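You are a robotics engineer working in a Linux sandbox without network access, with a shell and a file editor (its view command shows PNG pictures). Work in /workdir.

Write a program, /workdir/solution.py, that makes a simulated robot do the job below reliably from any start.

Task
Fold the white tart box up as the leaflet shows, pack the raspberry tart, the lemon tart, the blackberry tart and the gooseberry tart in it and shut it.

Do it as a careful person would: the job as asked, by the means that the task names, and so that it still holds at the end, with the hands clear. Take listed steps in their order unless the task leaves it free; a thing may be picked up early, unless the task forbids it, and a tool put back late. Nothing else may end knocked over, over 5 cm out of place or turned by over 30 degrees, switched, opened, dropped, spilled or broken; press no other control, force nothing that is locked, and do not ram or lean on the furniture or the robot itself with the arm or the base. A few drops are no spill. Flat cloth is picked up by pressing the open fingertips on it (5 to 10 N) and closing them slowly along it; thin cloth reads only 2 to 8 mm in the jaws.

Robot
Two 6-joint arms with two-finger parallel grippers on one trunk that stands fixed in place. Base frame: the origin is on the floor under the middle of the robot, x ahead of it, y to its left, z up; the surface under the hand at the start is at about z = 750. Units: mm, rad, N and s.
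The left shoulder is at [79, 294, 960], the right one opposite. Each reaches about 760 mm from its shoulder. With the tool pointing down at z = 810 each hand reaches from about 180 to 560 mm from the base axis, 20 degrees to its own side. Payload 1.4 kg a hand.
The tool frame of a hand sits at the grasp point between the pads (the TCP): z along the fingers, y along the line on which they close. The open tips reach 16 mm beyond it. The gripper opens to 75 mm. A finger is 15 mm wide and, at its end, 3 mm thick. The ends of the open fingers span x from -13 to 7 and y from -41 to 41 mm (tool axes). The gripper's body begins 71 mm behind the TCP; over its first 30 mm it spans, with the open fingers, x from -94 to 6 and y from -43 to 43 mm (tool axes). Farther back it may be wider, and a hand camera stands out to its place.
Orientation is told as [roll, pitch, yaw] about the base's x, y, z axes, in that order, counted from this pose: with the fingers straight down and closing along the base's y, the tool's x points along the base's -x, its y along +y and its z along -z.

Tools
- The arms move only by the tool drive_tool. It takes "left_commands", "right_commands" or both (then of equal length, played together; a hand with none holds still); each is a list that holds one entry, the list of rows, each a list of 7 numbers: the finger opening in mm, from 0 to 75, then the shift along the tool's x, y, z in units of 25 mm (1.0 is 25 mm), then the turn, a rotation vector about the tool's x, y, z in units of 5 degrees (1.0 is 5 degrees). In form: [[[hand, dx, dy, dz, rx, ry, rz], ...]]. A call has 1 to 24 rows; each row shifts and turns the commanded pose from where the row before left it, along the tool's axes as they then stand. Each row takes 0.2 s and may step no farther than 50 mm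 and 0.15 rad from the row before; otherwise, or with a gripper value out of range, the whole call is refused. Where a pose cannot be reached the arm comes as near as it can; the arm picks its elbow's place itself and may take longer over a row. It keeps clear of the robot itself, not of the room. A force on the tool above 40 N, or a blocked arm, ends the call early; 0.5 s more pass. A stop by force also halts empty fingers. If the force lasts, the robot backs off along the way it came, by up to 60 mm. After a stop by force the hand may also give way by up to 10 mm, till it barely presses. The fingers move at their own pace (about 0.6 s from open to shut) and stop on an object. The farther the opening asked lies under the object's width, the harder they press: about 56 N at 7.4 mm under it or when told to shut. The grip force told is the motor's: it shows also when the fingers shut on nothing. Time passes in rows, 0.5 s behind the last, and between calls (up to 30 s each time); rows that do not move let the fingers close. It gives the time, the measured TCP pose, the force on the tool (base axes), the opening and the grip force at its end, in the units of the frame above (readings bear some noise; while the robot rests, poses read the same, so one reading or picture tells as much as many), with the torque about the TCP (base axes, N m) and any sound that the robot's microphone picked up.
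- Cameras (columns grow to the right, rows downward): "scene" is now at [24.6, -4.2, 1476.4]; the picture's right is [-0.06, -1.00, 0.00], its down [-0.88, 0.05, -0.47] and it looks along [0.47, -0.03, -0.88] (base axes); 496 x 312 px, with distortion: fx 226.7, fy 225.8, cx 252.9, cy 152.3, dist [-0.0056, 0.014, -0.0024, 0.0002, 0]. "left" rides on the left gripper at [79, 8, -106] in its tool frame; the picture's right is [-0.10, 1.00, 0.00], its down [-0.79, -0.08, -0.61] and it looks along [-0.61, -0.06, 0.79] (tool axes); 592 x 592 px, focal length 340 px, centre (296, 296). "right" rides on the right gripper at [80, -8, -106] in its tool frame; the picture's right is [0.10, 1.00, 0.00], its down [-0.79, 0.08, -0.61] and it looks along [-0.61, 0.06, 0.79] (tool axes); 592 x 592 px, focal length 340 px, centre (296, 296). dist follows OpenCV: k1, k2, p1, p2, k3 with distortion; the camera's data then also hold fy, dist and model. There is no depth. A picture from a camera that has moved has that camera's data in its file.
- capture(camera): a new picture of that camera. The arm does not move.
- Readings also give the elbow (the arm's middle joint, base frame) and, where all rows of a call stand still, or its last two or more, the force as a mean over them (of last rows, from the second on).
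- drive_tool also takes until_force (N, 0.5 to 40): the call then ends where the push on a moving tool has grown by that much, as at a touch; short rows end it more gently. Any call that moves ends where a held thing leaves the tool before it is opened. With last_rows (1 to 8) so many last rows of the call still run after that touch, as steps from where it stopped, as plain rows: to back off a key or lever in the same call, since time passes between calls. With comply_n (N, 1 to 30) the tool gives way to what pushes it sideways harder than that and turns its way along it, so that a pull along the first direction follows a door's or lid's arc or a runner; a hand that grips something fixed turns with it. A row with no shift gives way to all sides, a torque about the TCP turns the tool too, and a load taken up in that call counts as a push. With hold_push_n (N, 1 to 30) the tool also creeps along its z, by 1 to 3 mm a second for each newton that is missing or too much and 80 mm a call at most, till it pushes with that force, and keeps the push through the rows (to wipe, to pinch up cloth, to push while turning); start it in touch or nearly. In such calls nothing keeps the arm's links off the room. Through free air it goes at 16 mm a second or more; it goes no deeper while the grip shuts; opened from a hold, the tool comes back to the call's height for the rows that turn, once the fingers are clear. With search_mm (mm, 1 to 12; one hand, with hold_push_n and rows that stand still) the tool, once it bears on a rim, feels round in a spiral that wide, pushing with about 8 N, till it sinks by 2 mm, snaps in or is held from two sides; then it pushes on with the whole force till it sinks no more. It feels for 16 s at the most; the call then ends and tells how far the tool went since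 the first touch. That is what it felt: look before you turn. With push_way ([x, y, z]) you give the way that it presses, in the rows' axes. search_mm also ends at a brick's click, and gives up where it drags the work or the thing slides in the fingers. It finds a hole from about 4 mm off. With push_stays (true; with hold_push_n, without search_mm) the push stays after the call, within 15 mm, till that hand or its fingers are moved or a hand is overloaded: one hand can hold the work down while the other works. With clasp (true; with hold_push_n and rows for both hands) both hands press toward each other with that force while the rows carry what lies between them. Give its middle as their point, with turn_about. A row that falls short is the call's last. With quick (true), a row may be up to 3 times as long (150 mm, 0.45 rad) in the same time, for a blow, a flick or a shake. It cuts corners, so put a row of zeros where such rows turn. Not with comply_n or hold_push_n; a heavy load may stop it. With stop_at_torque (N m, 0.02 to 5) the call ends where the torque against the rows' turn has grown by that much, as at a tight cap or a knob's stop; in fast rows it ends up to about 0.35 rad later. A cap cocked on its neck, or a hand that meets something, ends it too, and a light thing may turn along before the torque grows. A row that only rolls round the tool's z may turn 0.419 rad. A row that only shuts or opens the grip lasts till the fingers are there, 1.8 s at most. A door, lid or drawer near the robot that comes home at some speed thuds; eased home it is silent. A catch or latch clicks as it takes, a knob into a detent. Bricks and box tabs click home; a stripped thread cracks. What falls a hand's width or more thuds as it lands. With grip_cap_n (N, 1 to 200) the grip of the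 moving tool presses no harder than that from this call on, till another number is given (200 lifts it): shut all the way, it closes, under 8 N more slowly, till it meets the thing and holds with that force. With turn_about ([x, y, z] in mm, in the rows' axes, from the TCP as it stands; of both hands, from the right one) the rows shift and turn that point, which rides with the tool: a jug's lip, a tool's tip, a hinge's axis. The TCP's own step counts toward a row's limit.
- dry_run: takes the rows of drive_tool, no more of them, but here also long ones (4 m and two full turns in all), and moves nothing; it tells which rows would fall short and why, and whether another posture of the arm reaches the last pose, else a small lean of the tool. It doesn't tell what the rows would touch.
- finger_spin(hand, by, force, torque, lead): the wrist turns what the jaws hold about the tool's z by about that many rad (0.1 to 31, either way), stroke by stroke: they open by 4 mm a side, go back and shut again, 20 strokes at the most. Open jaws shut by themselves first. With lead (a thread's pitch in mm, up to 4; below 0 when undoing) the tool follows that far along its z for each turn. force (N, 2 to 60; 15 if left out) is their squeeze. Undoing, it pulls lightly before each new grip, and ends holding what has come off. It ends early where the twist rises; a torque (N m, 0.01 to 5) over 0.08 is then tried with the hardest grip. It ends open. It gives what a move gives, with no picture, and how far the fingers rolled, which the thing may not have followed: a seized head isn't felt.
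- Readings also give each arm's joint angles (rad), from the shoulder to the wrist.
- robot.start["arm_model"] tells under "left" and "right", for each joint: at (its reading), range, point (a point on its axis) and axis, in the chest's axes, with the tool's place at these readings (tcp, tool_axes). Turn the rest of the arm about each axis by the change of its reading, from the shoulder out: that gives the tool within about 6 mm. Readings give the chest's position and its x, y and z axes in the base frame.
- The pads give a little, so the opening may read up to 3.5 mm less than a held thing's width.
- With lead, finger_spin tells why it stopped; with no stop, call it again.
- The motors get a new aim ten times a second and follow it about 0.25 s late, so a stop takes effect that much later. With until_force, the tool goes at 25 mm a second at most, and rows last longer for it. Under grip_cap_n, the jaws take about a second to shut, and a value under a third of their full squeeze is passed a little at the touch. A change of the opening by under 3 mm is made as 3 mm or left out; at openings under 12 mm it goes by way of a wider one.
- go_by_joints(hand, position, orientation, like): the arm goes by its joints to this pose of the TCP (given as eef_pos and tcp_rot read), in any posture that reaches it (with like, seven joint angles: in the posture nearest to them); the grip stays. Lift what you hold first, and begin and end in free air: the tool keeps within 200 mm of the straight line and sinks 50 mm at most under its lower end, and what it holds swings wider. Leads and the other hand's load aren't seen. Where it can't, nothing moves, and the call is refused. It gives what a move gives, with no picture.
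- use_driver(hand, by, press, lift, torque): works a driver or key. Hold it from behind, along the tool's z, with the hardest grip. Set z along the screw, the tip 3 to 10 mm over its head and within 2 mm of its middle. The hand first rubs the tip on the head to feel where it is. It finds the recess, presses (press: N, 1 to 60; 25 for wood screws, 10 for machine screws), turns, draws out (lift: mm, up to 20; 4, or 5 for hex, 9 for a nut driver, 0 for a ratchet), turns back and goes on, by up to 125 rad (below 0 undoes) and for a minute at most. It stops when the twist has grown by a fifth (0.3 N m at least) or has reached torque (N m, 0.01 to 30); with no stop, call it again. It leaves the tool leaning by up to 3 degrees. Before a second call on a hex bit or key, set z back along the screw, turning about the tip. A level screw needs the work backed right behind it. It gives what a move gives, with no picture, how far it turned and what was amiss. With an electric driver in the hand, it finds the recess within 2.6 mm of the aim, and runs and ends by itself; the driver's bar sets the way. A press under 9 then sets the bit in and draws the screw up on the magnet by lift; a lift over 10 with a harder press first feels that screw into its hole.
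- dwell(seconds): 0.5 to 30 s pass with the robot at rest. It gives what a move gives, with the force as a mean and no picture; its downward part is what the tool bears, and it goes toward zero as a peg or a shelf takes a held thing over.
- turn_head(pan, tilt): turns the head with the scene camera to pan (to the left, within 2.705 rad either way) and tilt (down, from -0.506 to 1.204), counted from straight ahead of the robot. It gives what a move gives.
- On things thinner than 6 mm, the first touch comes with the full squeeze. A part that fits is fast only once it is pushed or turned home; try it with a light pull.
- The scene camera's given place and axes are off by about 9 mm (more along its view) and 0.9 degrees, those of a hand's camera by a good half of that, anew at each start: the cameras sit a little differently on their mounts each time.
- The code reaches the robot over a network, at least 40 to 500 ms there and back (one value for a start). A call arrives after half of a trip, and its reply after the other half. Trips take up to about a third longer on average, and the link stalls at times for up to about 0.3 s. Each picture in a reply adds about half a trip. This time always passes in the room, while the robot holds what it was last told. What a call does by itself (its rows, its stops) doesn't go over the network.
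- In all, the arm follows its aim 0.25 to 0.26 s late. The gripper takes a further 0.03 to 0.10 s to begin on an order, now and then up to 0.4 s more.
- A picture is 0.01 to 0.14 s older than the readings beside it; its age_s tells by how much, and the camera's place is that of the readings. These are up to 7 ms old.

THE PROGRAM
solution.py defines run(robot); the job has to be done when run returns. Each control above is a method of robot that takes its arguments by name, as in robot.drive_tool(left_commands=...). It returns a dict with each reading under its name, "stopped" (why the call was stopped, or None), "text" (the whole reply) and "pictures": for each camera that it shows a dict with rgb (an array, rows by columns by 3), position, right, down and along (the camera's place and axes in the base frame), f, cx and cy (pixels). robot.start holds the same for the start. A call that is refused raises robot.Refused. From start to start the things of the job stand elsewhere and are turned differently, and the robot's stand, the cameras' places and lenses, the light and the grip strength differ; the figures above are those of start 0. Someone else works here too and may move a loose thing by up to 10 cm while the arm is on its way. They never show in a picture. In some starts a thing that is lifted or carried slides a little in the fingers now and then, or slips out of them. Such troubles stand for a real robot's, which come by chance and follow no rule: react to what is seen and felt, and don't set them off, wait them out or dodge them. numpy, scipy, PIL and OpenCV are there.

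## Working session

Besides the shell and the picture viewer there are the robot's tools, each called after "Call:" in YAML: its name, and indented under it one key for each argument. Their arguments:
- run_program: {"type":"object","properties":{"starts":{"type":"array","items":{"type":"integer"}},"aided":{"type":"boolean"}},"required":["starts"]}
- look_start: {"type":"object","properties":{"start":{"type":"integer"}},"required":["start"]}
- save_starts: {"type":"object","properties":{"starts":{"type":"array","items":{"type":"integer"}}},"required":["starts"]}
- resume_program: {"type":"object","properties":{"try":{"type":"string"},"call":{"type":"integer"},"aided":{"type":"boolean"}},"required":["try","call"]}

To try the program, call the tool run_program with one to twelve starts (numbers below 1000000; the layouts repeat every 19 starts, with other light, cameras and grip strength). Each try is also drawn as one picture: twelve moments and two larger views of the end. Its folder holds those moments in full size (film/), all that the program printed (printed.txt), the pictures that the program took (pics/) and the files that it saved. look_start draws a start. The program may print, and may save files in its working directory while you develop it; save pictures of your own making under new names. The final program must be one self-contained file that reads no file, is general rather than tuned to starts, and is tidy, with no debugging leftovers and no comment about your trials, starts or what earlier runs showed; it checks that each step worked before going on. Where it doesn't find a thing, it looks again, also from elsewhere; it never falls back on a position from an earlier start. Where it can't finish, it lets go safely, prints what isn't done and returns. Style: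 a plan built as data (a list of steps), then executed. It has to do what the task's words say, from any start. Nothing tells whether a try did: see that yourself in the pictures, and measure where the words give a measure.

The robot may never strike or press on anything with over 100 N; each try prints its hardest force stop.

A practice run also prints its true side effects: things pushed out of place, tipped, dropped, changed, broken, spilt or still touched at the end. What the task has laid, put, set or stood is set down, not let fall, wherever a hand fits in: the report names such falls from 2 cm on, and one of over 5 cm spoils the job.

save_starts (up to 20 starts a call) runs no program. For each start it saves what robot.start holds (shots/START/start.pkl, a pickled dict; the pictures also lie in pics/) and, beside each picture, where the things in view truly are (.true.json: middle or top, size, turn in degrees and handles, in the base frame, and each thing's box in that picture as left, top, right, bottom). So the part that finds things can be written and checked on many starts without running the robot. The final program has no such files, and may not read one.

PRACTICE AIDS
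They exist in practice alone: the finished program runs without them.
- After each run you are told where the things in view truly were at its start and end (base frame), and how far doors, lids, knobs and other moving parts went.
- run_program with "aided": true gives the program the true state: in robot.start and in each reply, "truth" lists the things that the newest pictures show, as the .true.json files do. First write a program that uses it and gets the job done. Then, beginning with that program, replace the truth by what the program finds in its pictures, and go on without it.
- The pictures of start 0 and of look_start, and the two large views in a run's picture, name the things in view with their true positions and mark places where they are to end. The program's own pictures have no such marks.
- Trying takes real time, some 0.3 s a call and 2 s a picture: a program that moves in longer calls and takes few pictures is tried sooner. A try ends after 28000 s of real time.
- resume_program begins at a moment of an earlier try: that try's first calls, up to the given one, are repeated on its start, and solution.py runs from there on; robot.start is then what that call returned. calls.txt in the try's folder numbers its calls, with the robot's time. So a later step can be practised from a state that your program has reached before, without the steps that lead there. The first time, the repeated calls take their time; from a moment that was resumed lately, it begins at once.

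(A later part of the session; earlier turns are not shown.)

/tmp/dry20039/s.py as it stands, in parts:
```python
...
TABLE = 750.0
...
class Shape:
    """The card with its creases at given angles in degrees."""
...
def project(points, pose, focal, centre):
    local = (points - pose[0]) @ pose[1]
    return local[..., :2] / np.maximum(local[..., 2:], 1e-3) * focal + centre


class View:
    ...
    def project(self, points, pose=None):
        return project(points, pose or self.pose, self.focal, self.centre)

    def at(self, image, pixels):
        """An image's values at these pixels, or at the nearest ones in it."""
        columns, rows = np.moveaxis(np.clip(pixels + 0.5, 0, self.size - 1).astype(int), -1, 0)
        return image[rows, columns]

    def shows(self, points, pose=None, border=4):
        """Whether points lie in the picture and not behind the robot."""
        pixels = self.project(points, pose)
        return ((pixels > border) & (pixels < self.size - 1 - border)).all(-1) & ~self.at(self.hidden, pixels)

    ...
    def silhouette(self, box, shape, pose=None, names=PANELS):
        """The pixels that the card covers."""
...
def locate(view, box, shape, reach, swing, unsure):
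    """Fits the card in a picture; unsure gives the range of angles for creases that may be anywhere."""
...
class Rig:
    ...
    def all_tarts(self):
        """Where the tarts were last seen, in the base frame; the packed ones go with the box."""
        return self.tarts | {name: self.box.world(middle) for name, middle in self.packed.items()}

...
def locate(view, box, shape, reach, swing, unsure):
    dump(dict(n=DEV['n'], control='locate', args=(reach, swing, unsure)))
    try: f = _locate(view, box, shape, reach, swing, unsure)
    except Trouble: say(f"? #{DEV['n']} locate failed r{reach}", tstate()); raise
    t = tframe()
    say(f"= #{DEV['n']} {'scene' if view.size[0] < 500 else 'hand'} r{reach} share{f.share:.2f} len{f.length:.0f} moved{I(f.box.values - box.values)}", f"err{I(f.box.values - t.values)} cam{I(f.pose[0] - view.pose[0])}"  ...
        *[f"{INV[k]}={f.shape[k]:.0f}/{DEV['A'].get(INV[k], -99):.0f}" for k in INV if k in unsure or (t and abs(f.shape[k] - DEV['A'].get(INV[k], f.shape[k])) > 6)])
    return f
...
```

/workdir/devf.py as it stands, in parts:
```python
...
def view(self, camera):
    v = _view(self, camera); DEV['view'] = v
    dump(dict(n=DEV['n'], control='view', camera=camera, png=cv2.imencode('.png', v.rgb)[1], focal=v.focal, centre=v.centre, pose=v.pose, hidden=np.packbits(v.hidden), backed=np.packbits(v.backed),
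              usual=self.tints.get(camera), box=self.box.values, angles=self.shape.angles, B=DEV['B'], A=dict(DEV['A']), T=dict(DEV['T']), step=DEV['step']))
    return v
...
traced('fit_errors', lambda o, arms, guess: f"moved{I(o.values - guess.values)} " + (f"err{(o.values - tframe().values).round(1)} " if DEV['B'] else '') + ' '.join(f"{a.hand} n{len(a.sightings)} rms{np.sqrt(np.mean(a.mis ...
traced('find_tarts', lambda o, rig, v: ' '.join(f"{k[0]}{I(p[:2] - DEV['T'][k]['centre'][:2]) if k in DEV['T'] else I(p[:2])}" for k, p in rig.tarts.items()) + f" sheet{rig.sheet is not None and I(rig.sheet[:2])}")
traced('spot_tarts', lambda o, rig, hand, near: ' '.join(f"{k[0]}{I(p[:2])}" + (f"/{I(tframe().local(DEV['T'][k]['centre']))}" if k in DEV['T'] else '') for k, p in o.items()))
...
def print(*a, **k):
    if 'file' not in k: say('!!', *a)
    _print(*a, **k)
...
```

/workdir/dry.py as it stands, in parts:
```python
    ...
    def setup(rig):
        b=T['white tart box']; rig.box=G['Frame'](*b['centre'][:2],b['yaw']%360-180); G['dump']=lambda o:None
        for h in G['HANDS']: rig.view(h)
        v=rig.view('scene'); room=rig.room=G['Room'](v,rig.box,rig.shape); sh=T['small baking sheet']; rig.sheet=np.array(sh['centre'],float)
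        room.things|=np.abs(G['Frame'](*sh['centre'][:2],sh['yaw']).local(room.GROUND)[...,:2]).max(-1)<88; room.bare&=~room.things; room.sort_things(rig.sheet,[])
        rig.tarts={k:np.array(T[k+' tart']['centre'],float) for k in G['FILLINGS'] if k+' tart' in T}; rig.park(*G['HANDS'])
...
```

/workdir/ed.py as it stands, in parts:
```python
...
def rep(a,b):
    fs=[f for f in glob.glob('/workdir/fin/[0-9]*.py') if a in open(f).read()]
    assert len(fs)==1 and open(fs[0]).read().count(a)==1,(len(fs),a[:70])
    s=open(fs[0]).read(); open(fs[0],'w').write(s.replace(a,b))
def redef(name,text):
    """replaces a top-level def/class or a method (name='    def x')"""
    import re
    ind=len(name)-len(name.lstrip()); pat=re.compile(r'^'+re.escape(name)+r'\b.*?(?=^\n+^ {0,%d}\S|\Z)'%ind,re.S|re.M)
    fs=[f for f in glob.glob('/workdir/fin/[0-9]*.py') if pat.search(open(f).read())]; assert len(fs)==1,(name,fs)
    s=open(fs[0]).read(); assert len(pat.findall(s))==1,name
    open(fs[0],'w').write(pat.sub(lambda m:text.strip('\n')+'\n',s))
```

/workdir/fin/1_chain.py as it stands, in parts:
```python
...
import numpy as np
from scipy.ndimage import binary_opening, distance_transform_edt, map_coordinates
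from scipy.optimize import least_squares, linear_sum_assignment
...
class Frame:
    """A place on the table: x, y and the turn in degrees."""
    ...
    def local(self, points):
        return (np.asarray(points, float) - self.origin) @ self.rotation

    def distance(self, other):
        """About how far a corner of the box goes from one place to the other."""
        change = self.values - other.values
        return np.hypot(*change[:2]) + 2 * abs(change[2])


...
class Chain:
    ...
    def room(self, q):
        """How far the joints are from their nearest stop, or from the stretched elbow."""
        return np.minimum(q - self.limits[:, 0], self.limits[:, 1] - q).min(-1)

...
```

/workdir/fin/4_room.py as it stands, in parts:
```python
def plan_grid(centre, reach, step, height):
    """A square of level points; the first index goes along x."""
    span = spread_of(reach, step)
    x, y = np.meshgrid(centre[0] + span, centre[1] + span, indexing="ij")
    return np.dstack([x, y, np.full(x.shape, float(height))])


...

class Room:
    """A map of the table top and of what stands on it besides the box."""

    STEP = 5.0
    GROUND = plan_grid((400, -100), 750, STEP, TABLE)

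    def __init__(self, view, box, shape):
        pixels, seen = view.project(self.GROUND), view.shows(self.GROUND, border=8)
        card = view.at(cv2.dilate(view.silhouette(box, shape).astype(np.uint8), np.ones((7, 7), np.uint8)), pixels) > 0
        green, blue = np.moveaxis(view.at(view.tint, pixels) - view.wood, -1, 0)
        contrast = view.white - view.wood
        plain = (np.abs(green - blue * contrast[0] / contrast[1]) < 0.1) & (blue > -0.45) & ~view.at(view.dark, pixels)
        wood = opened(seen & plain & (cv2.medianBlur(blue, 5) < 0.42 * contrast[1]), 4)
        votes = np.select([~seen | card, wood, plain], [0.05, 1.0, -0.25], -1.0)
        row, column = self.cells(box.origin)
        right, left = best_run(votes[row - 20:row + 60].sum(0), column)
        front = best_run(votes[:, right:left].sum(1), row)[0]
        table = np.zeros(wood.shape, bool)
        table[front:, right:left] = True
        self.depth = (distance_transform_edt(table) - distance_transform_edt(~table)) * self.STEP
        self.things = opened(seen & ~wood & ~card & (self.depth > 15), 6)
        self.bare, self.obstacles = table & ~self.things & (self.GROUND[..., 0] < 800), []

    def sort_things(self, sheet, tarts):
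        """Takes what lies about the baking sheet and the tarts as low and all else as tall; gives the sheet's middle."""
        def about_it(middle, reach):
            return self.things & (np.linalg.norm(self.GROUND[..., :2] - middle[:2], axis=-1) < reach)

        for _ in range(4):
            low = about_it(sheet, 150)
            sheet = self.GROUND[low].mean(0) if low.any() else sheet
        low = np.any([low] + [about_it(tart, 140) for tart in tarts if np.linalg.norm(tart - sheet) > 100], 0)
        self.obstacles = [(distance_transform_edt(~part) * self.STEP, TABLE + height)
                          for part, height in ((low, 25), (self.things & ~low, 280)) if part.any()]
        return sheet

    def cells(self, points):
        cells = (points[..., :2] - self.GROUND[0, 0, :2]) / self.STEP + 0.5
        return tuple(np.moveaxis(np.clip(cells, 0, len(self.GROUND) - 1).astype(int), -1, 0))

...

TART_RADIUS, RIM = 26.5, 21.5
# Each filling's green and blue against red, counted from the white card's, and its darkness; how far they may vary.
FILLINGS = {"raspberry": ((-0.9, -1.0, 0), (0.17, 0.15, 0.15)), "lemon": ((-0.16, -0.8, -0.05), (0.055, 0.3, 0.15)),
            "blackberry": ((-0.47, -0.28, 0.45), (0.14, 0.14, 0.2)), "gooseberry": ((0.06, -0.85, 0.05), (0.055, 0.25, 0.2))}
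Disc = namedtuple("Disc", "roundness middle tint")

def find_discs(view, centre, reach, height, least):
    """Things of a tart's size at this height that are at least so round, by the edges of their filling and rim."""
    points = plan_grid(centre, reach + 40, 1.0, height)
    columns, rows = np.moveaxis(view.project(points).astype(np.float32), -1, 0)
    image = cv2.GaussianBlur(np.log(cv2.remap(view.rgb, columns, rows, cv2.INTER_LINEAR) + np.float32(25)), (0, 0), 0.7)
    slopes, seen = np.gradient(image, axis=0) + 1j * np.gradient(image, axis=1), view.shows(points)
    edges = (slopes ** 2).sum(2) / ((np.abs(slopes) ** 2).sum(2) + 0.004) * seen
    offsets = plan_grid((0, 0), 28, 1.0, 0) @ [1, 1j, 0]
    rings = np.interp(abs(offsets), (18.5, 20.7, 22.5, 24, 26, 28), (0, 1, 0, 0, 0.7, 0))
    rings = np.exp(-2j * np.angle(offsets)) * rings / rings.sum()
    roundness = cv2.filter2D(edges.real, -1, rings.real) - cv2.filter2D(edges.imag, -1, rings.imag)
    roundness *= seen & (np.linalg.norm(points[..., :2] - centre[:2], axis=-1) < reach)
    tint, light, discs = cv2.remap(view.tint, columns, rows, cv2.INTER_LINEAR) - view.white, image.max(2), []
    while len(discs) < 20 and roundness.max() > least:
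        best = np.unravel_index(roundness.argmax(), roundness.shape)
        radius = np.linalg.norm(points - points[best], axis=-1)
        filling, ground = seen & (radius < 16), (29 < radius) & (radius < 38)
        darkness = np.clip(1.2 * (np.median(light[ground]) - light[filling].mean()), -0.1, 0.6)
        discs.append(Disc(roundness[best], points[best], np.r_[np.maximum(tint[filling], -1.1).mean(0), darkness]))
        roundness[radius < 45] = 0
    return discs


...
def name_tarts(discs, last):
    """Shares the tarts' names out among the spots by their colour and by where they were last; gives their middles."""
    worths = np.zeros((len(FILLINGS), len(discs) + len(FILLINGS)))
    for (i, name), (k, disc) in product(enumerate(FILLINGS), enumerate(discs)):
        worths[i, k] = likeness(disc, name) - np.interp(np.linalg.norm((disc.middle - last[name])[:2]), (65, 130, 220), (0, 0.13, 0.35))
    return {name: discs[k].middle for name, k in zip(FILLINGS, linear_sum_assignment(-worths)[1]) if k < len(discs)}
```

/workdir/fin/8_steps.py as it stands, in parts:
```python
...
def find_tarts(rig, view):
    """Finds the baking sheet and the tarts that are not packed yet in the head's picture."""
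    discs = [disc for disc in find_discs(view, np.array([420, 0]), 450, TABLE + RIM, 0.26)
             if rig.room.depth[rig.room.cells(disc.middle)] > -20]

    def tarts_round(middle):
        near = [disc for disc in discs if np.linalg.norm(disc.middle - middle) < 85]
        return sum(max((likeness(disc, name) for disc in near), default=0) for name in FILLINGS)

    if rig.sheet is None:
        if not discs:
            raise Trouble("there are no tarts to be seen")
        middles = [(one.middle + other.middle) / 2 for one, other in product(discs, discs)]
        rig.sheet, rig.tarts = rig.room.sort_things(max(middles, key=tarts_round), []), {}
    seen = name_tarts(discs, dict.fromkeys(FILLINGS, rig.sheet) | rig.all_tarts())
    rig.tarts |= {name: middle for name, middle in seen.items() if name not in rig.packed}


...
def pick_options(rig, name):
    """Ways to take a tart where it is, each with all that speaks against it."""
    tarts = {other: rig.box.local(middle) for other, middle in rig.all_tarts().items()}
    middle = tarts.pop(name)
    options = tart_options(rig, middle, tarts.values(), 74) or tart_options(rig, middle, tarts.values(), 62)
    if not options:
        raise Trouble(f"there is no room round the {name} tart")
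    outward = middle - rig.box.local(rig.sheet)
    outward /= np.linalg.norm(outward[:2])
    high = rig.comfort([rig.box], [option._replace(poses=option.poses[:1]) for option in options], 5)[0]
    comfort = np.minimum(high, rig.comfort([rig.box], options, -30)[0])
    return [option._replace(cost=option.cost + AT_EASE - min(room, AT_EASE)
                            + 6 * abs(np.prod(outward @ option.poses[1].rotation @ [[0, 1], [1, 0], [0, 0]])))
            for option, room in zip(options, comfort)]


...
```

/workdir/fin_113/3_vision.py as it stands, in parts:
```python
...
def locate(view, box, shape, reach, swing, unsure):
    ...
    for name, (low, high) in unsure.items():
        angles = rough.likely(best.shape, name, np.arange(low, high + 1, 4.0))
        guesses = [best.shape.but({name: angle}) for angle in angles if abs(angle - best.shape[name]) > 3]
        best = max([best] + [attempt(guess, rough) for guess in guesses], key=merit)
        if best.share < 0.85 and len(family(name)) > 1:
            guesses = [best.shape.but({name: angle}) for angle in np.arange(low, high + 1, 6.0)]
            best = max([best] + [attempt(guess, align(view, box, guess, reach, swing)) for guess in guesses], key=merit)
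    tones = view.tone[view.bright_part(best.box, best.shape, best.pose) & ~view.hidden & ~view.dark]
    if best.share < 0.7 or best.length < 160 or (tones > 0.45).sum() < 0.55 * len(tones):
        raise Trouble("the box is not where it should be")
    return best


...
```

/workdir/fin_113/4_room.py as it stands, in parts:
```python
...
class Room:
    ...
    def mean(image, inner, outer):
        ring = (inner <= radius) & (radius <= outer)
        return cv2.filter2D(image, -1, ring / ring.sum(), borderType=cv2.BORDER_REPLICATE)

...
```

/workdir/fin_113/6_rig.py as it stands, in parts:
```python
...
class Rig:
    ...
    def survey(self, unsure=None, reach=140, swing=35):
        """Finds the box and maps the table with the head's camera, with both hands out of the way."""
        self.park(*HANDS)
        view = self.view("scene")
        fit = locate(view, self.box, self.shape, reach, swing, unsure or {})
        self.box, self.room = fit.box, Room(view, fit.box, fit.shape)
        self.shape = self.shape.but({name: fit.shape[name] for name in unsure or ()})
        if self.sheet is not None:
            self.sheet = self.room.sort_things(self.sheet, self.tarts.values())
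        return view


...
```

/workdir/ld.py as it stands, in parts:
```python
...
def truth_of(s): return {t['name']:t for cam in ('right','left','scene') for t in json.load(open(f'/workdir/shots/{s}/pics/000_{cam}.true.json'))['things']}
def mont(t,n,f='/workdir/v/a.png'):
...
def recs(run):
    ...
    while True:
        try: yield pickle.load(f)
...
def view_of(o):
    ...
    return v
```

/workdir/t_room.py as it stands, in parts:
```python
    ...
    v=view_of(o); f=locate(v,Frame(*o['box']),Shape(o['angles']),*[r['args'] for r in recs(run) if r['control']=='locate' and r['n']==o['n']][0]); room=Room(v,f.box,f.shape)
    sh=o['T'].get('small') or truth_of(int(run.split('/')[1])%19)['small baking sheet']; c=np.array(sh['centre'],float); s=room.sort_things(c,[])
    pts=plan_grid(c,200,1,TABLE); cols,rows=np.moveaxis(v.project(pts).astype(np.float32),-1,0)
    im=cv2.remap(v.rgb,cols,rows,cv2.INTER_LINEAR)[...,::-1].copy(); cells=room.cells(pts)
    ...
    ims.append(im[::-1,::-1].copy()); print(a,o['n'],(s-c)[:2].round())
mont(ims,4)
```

View /workdir/v/room.png

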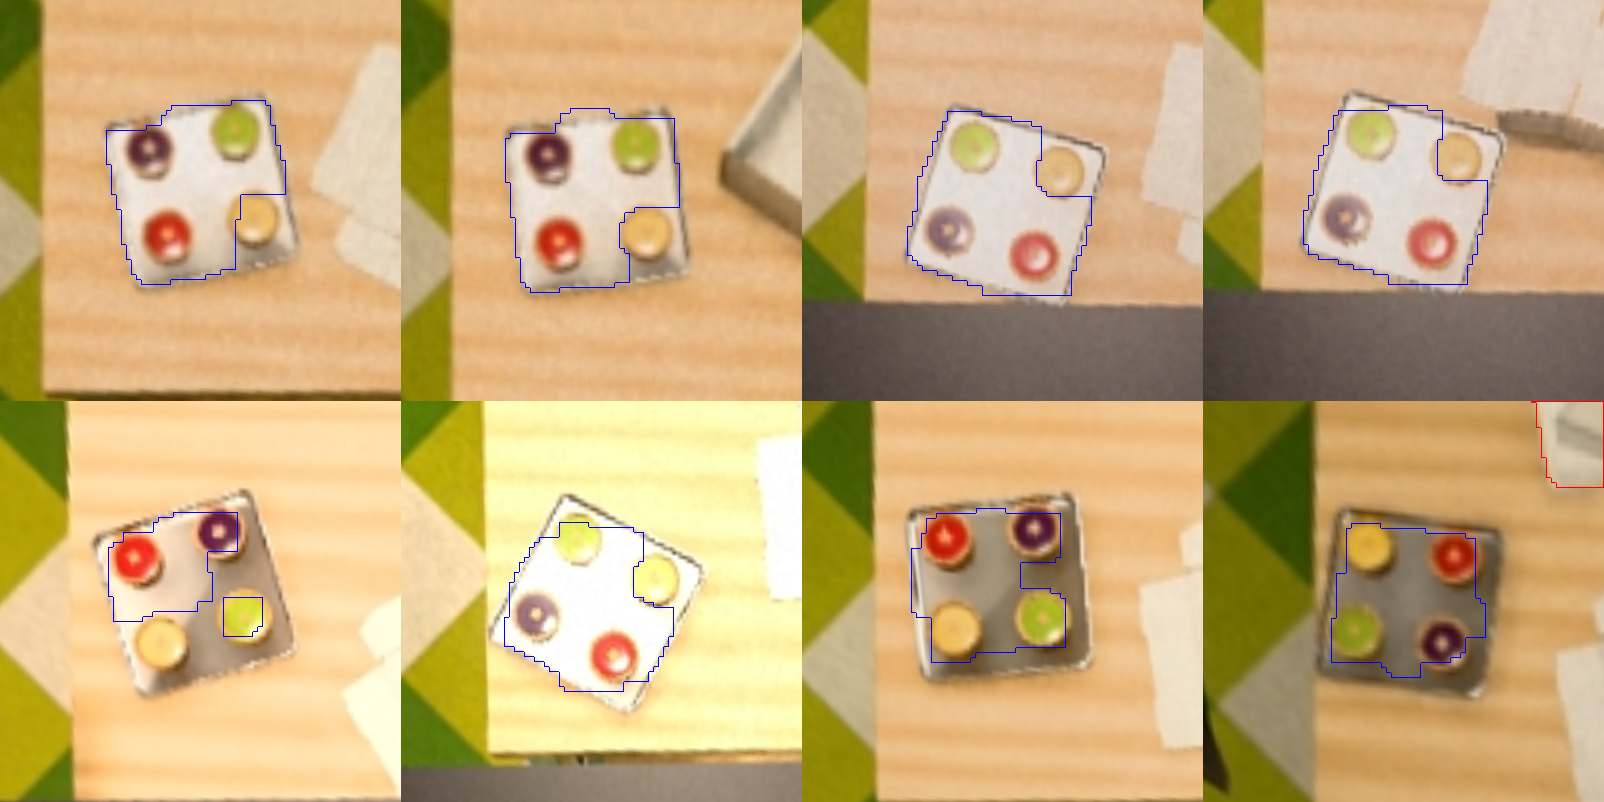

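```bash
cd /workdir; python3 - <<'E'
from ed import *
s=open('fin/4_room.py').read()
a=s.index('    def sort_things'); b=s.index('    def cells')
s=s[:a]+'''    def find_sheet(self, view, last):
        """The place of the square baking sheet near its last one, by the edges of its rim."""
        points, offsets = plan_grid(last.origin, 250, 2.0, TABLE + 8), plan_grid((0, 0), 124, 2.0, 0) @ [1, 1j, 0]
        edges, best, top = lay_out(view, points)[1] * ~self.card[self.cells(points)], last, 0.3
        for yaw in range(0, 90, 2):
            turned = offsets * np.exp(-1j * np.radians(yaw))
            x, y = abs(turned.real), abs(turned.imag)
            rim = np.clip(1 - abs(np.maximum(x, y) - SHEET) / 5, 0, 1) * np.sign(x - y)
            scores = match(edges, rim * np.exp(2j * np.radians(yaw))) * (np.linalg.norm(points - last.origin, axis=-1) < 130)
            if scores.max() > top:
                best, top = Frame(*points[peak(scores)][:2], yaw), scores.max()
        self.top = top
        return best

    def sort_things(self, sheet, tarts):
        """Takes the baking sheet, the tarts and what lies about them as low, and all else as tall."""
        low = np.abs(sheet.local(self.GROUND)[..., :2]).max(-1) < SHEET + 3
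        for tart in tarts:
            low |= np.linalg.norm(self.GROUND[..., :2] - tart[:2], axis=-1) < TART_RADIUS + 3
        low |= self.things & (distance_transform_edt(~low) * self.STEP < 60)
        self.bare &= ~low
        self.obstacles = [(distance_transform_edt(~part) * self.STEP, TABLE + height)
                          for part, height in ((low, 25), (self.things & ~low, 280)) if part.any()]

'''+s[b:]
s=s.replace('''        card = view.at(cv2.dilate(view.silhouette(box, shape).astype(np.uint8), np.ones((7, 7), np.uint8)), pixels) > 0
''','''        card = self.card = view.at(binary_dilation(view.silhouette(box, shape), np.ones((7, 7), bool)), pixels)
''')
s=s.replace('''class Room:''','''def peak(scores):
    return np.unravel_index(scores.argmax(), scores.shape)


def lay_out(view, points):
    """A picture's logarithm at level points, and its edges as complex numbers that turn twice as fast as they do."""
    columns, rows = np.moveaxis(view.project(points).astype(np.float32), -1, 0)
    image = cv2.GaussianBlur(np.log(cv2.remap(view.rgb, columns, rows, cv2.INTER_LINEAR) + np.float32(25)), (0, 0), 0.7)
    slopes = np.gradient(image, axis=0) + 1j * np.gradient(image, axis=1)
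    return image, (slopes ** 2).sum(2) / ((np.abs(slopes) ** 2).sum(2) + 0.004) * view.shows(points)


def match(edges, pattern):
    """How well the edges round each point follow a pattern, up to 1."""
    pattern = pattern / abs(pattern).sum()
    return cv2.filter2D(edges.real, -1, pattern.real) + cv2.filter2D(edges.imag, -1, pattern.imag)


class Room:''')
s=s.replace('TART_RADIUS, RIM = 26.5, 21.5\n','')
s='''TART_RADIUS, RIM, SHEET = 26.5, 21.5, 85.0  # A tart's radius and top, and half of the baking sheet's side.


'''+s
open('fin/4_room.py','w').write(s)
redef('def find_discs','''def find_discs(view, centre, reach, height, least):
    """Things of a tart's size at this height that are at least so round, by the edges of their filling and rim."""
    points, offsets = plan_grid(centre, reach + 40, 1.0, height), plan_grid((0, 0), 28, 1.0, 0) @ [1, 1j, 0]
    (image, edges), seen = lay_out(view, points), view.shows(points)
    rings = np.interp(abs(offsets), (18.5, 20.7, 22.5, 24, 26, 28), (0, 1, 0, 0, 0.7, 0))
    roundness = match(edges, rings * np.exp(2j * np.angle(offsets)))
    roundness *= seen & (np.linalg.norm(points[..., :2] - centre[:2], axis=-1) < reach)
    light, discs = image.max(2), []
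    while len(discs) < 20 and roundness.max() > least:
        middle = points[peak(roundness)]
        radius = np.linalg.norm(points - middle, axis=-1)
        filling, ground = seen & (radius < 16), (29 < radius) & (radius < 38)
        tint = np.maximum(view.at(view.tint, view.project(points[filling])) - view.white, -1.1).mean(0)
        darkness = np.clip(1.2 * (np.median(light[ground]) - light[filling].mean()), -0.1, 0.6)
        discs.append(Disc(roundness.max(), middle, np.r_[tint, darkness]))
        roundness[radius < 45] = 0
    return discs
''')
rep('import binary_opening,','import binary_dilation, binary_opening,')
rep('''        rig.sheet, rig.tarts = rig.room.sort_things(max(middles, key=tarts_round), []), {}
    seen = name_tarts(discs, dict.fromkeys(FILLINGS, rig.sheet) | rig.all_tarts())
    rig.tarts |= {name: middle for name, middle in seen.items() if name not in rig.packed}
''','''        rig.sheet, rig.tarts = rig.room.find_sheet(view, Frame(*max(middles, key=tarts_round)[:2], 0)), {}
    seen = name_tarts(discs, dict.fromkeys(FILLINGS, rig.sheet.origin) | rig.all_tarts())
    rig.tarts |= {name: middle for name, middle in seen.items() if name not in rig.packed}
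    rig.sort_things()
''')
rep('''            self.sheet = self.room.sort_things(self.sheet, self.tarts.values())
        return view
''','''            self.sheet = self.room.find_sheet(view, self.sheet)
            self.sort_things()
        return view

    def sort_things(self):
        self.room.sort_things(self.sheet, [middle for name, middle in self.tarts.items() if name not in self.packed])
''')
rep('rig.box.local(rig.sheet)','rig.box.local(rig.sheet.origin)')
s=open('t_room.py').read().replace("s=room.sort_things(c,[])","t0=time.time(); sf=room.find_sheet(v,Frame(c[0]+50,c[1]-40,0)); room.sort_things(sf,[]); s=sf.origin; print(round(room.top,2),round((sf.values[2]-sh['yaw']+45)%90-45),round(time.time()-t0,1),end=' ')")
open('t_room.py','w').write(s)
E
sed -i 's/I(rig.sheet\[:2\])/I(rig.sheet.values)/' devf.py; sed -i "s/rig.sheet=np.array(sh\['centre'\],float)/rig.sheet=G['Frame'](*sh['centre'][:2],sh['yaw'])/" dry.py
python3 t_room.py 114/6:30 114/6:424 114/6:500 114/18:157 114/8:30 113/15:30 114/18:432 114/4:480  && cp v/a.png v/room.png; python3 t_room.py 113/4:30 113/7:30 113/10:30 113/11:30 113/12:30 113/13:30 113/16:30 113/17:30 111/0:30 111/1:30 111/2:30 111/5:30 111/5:470 111/0:440
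```

```text
0.38 0 0.4 114/6:30 32 [ 4. -2.]
0.39 1 0.4 114/6:424 426 [-6.  2.]
0.37 -1 0.4 114/6:500 504 [-4. 10.]
0.35 0 0.4 114/18:157 160 [ 4. -6.]
0.42 2 0.4 114/8:30 32 [4. 4.]
0.37 1 0.4 113/15:30 32 [-4.  2.]
0.37 32 0.4 114/18:432 432 [20. 44.]
0.65 0 0.4 113/4:30 33 [ -6. -10.]
0.46 0 0.4 113/7:30 34 [-16. -12.]
0.58 -1 0.4 113/10:30 33 [28.  2.]
0.46 1 0.4 113/11:30 34 [10. 10.]
0.33 0 0.4 113/12:30 32 [-24.  -8.]
0.49 1 0.4 113/13:30 32 [8. 2.]
0.42 -1 0.4 113/16:30 33 [-4.  2.]
0.59 1 0.4 113/17:30 32 [10.  2.]
0.46 0 0.4 111/0:30 32 [4. 0.]
0.54 1 0.4 111/1:30 33 [16. 22.]
0.58 -1 0.4 111/2:30 32 [ -2. -10.]
0.58 0 0.4 111/5:30 32 [6. 0.]Traceback (most recent call last):
  File "/workdir/t_room.py", line 6, in <module>
    v=view_of(o); f=locate(v,Frame(*o['box']),Shape(o['angles']),*[r['args'] for r in recs(run) if r['control']=='locate' and r['n']==o['n']][0]); room=Room(v,f.box,f.shape)
                                                                  ~~~~~~~~~~~~~~~~~~~~~~~~~~~~~~~~~~~~~~~~~~~~~~~~~~~~~~~~~~~~~~~~~~~~~~~~~~~^^^
IndexError: list index out of range
Traceback (most recent call last):
  File "/workdir/t_room.py", line 6, in <module>
    v=view_of(o); f=locate(v,Frame(*o['box']),Shape(o['angles']),*[r['args'] for r in recs(run) if r['control']=='locate' and r['n']==o['n']][0]); room=Room(v,f.box,f.shape)
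                                                                  ~~~~~~~~~~~~~~~~~~~~~~~~~~~~~~~~~~~~~~~~~~~~~~~~~~~~~~~~~~~~~~~~~~~~~~~~~~~^^^
IndexError: list index out of range
```

View /workdir/v/room.png

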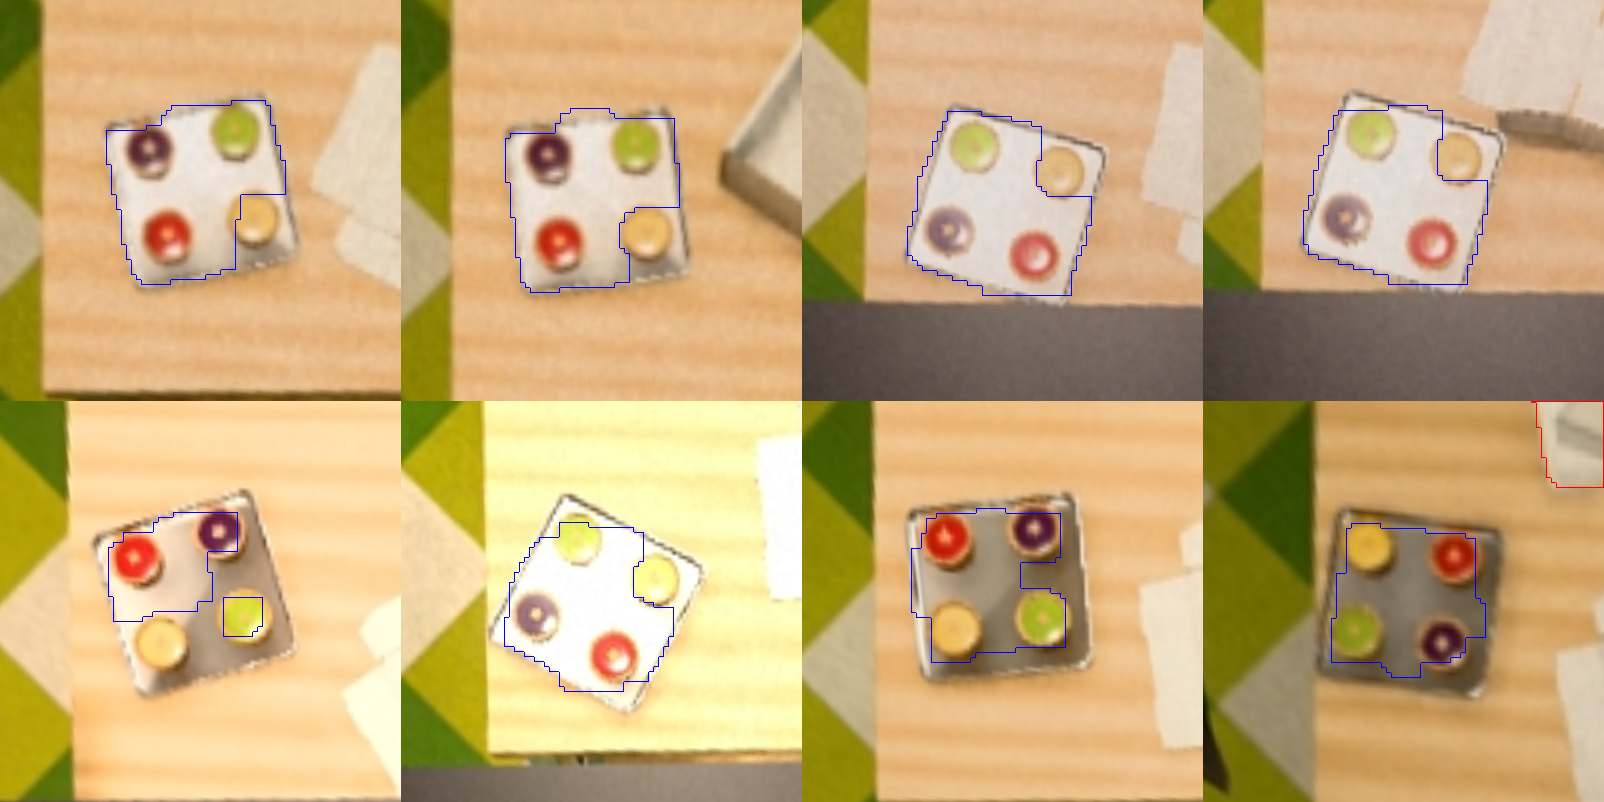

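```bash
cd /workdir; cat > t_a.py <<'E'
from ld import *
D=[]
for a in "114/6:30 114/6:424 114/6:500 114/18:157 114/8:30 113/15:30 114/18:432 114/18:460 114/4:440 113/4:30 113/7:30 113/10:30 113/11:30 113/12:30 113/13:30 113/16:30 111/0:30 111/2:30 111/0:420".split():
    run,n=a.split(':'); R=list(recs(run)); L={r['n']:r['args'] for r in R if r['control']=='locate'}
    o=[o for o in R if o['control']=='view' and o['camera']=='scene' and o['n']>=int(n) and o['n'] in L][0]
    v=view_of(o); f=locate(v,Frame(*o['box']),Shape(o['angles']),*L[o['n']]); room=Room(v,f.box,f.shape)
    sh=o['T'].get('small') or truth_of(int(run.split('/')[1])%19)['small baking sheet']; D.append((a,v,room,sh))
for S,band,step in ((85,5,2),(83,4,2),(85,3.5,2),(87,4,2)):
    out=[]
    for a,v,room,sh in D:
        c=np.array(sh['centre'],float); points, offsets = plan_grid(c, 250, step, TABLE + 8), plan_grid((0, 0), 124, step, 0) @ [1, 1j, 0]
        cells=room.cells(points); edges=lay_out(v, points)[1] * ~room.card[cells]*(room.depth[cells]>8); d=np.linalg.norm(points - c, axis=-1); good=bad=0
        for yaw in range(0, 90, 2):
            turned = offsets * np.exp(-1j * np.radians(yaw)); x, y = abs(turned.real), abs(turned.imag)
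            sc = match(edges, np.clip(1 - abs(np.maximum(x, y) - S) / band, 0, 1) * np.sign(x - y) * np.exp(2j * np.radians(yaw))) * (d < 130)
            ok=(d<34)*(abs((yaw-sh['yaw']+45)%90-45)<7); good=max(good,(sc*ok).max()); bad=max(bad,(sc*~ok).max())
        out.append(f"{good*100:.0f}/{bad*100:.0f}")
    print(S,band,*out)
E
python3 t_a.py
```

```text
85 5 38/26 39/28 37/34 35/28 42/27 37/36 34/25 34/25 61/42 63/42 46/34 58/47 46/33 33/24 49/36 42/28 46/32 58/38 44/32
83 4 41/28 40/31 45/38 49/30 45/30 48/38 42/27 42/27 59/42 59/44 55/37 58/48 49/36 37/27 50/41 48/29 53/35 58/43 52/37
85 3.5 41/27 42/29 39/36 36/29 45/28 39/39 37/25 37/25 64/43 67/43 49/34 62/50 49/34 37/27 53/37 44/29 49/32 62/39 47/32
87 4 34/24 34/26 33/29 32/30 37/26 33/38 34/24 34/24 62/42 61/40 44/32 55/43 38/31 29/20 50/33 35/24 43/31 52/33 38/29
```

```bash
cd /workdir; python3 - <<'E'
from ed import *
rep('''        edges, best, top = lay_out(view, points)[1] * ~self.card[self.cells(points)], last, 0.3
''','''        edges, best, top = lay_out(view, points)[1] * (~self.card & (self.depth > 8))[self.cells(points)], last, 0.33
''')
rep('''np.clip(1 - abs(np.maximum(x, y) - SHEET) / 5, 0, 1)''','''np.clip(1 - abs(np.maximum(x, y) - SHEET + 2) / 4, 0, 1)''')
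rep('''        self.top = top
''','')
rep('''    if best.share < 0.7 or best.length < 160 or (tones > 0.45).sum() < 0.55 * len(tones):''','''    as_expected = not unsure and reach <= 25 and best.box.distance(box) < 8
    least_share, least_length = (0.5, 60) if as_expected else (0.7, min(60 + 2 * reach, 160))
    if best.share < least_share or best.length < least_length or (tones > 0.45).sum() < 0.55 * len(tones):''')
s=open('t_room.py').read().replace("round(room.top,2),","").replace("plan_grid(c,200,1,TABLE)","plan_grid((430,-50),480,2,TABLE)").replace("mont(ims,4)","mont(ims,3)")
open('t_room.py','w').write(s)
E
grep -n "def distance" -A4 fin/1_chain.py; python3 t_room.py 114/18:30 114/18:157 114/18:432 && cp v/a.png v/room.png && python3 pv.py 360 4 114/18:$(grep -B1 'not where it should be' runs/114_start18/log.txt >/dev/null; python3 -c "
from ld import *
print(','.join(str(o['n']) for o in recs('114/18') if o['control']=='view' and o['camera']!='scene' and 432<o['n']<452))") && python3 -c "
import cv2,numpy as np
a,b=cv2.imread('/workdir/v/room.png'),cv2.imread('/workdir/v/a.png')[:360]; b=cv2.resize(b,(a.shape[1],b.shape[0]*a.shape[1]//b.shape[1])); cv2.imwrite('/workdir/v/a.png',np.vstack([a,b]))" && echo done;  ./N 114/18 430 452 | ./C; ./N 114/18 154 172 | ./C
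```

```text
102:    def distance(self, other):
103-        """About how far a corner of the box goes from one place to the other."""
104-        change = self.values - other.values
105-        return np.hypot(*change[:2]) + 2 * abs(change[2])
106-
0 0.4 114/18:30 34 [ -8. -10.]
0 0.4 114/18:157 160 [ 6. -6.]
0 0.4 114/18:432 432 [-2. -2.]
done
= #430 hand r45 share0.99 len720 moved[0,2,0] err[7,-4,0] cam[0,0,-3]
== 14 pack the raspberry tart #430 t1144 B[448,51,-24] BW32 FL53 FWg92 IW100 NW91
#431 r g[-25,-500,180] e[-3,-1,0] w75 G0 F[4,1,1]
= #432 scene r140 share0.94 len1872 moved[-3,1,0] err[4,-3,1] cam[0,0,0]
* find_tarts r[4,-1] l[2,-1] b[4,-1] g[3,-2] sheet[281,132]
#433 l g[-94,-54,133] e[-1,1,1] w74 G0 F[-3,2,0]
= #434 hand r45 share0.99 len1068 moved[0,2,-1] err[4,-1,0] cam[0,0,3]
* best_route left comfort2 cost26 at[36,-33,12]
#435 l g[-253,-66,94] e[1,3,-1] w74 G0 F[3,-3,0]
* spot_tarts l[-177,-81]/[-165,-77,13] b[-244,15]/[-236,22,13] g[-151,7]/[-151,8,13]
!! pack the raspberry tart: the raspberry tart is not where it should be
#437 l g[-252,-62,92] e[-2,0,-1] w74 G0 F[-2,0,2]
#438 l g[-252,-63,162] e[0,-1,-1] w74 G0 F[1,0,-3]
#439 l g[-346,228,180] e[-2,-2,0] w74 G0 F[1,-1,-2]
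= #440 scene r140 share0.91 len1944 moved[1,-2,0] err[5,-3,0] cam[0,0,0]
#441 l g[-94,-54,133] e[-3,-2,-2] w74 G0 F[-4,3,0]
= #442 hand r20 share0.95 len1028 moved[-1,2,0] err[4,-1,0] cam[0,0,2]
#443 l g[-346,229,180] e[-2,-3,-2] w74 G0 F[1,1,-1]
= #444 scene r140 share0.91 len1944 moved[1,-1,0] err[5,-3,0] cam[0,0,0]
* find_tarts r[7,1] l[2,-1] b[4,-1] g[3,-2] sheet[281,132]
#445 l g[-94,-54,133] e[-1,-2,1] w74 G0 F[-5,3,-1]
= #446 hand r45 share0.96 len1048 moved[-1,1,0] err[4,-1,0] cam[0,0,2]
* best_route left comfort2 cost27 at[36,-33,12]
#447 l g[-251,-62,94] e[0,0,-2] w74 G0 F[4,-1,-1]
* spot_tarts l[-177,-80]/[-165,-77,13] b[-243,18]/[-236,22,13] g[-152,6]/[-151,8,13]
!! pack the raspberry tart: the raspberry tart is not where it should be
#449 l g[-251,-62,92] e[-1,-1,-1] w74 G0 F[-3,3,0]
#450 l g[-251,-62,162] e[1,-1,0] w74 G0 F[0,-1,-3]
#451 l g[-345,229,180] e[0,-1,1] w74 G0 F[1,0,-2]
= #452 scene r140 share0.89 len1932 moved[1,-1,0] err[5,-2,0] cam[0,0,0]
= #154 hand r45 share0.92 len964 moved[-1,-4,1] err[7,-2,0] cam[0,0,-4] NS=86/88 FS=95/88 FFe=-18/-1
== 4 turn the four ears in #154 t366 B[397,-167,-19] FBe-9 NBe-14 NFe-13
* choose right comfort-32 cost0 far front ear al8 lean90 f-1.0
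* choose right comfort4 cost3 far back ear al-8 lean-80 f1.0
* choose right comfort9 cost0 near back ear al8 lean90 f1.0
* choose right comfort23 cost0 near front ear al-8 lean-90 f-1.0
* best_place [404,-169,-19]->[345,-285,0] hint(390, -260, 0) worth[20,17,19,16,14,20,20,18] space62 3s
* choose right comfort76 cost0 near side al0 lean0 f-1
#155 r g[-89,0,83] e[-1,1,-1] w56 G0 F[1,-1,3]
? #156 locate failed r25
!! turn the four ears in: the box is not where it should be
#157 r g[-90,1,82] e[0,2,0] w69 G0 F[-3,-4,-1]
#158 r g[-90,1,152] e[-2,0,-2] w69 G0 F[1,0,-3]
#159 r g[-89,-275,180] e[-1,1,1] w75 G0 F[3,0,0]
= #160 scene r140 share0.97 len1212 moved[-5,1,0] err[2,-1,0] cam[0,0,0] FS=95/88 NFe=-13/-13 FFe=5/-1 NBe=-12/-14 FBe=-9/-9
#161 r g[-53,0,182] e[-1,2,1] w75 G0 F[-2,-3,-1]
= #162 hand r20 share0.99 len936 moved[3,-4,0] err[5,-5,0] cam[0,0,-3] NFe=-13/-13 FFe=2/-1 NBe=-13/-14 FBe=-10/-9
* choose right comfort-32 cost0 far front ear al8 lean90 f-1.0
* choose right comfort9 cost3 far back ear al-8 lean-80 f1.0
* choose right comfort10 cost0 near back ear al8 lean90 f1.0
* choose right comfort23 cost0 near front ear al-8 lean-90 f-1.0
* best_place [402,-172,-19]->[345,-210,-8] hint(390, -260, 0) worth[-5,6,-9,20,9,20,20,18] space7 5s
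* choose right comfort77 cost0 near side al0 lean0 f-1
#163 r g[-89,0,83] e[-1,-2,0] w56 G0 F[1,1,1]
= #164 hand r25 share0.99 len324 moved[1,-1,0] err[6,-5,0] cam[0,0,-2]
#165 r g[-89,0,28] e[-1,0,0] w56 G0 F[0,0,2]
#166 r g[-87,0,28] e[-1,1,-1] w2 G59 F[-2,-1,0] B[398,-166,-19]
#167 r g[-128,-72,28] e[-1,3,0] w2 G59 F[1,4,-3] B[341,-205,-8] NFe-10
#168 r g[-88,0,28] e[-2,1,0] w2 G59 F[3,2,-2] B[337,-206,-8] NS86
#169 r g[-91,0,83] e[2,0,1] w40 G0 F[1,-1,-3] B[338,-206,-8]
#170 r g[-51,0,162] e[0,0,1] w75 G0 F[-3,-1,-2]
= #171 hand r45 share0.99 len880 moved[-3,2,0] err[4,-2,0] cam[0,0,-2]
* choose right comfort-5 cost0 far front ear al8 lean90 f-1.0
* choose left comfort12 cost2 at[-55,174,4]
#172 r g[-83,-206,180] e[-2,1,0] w75 G0 F[3,-1,1]
```

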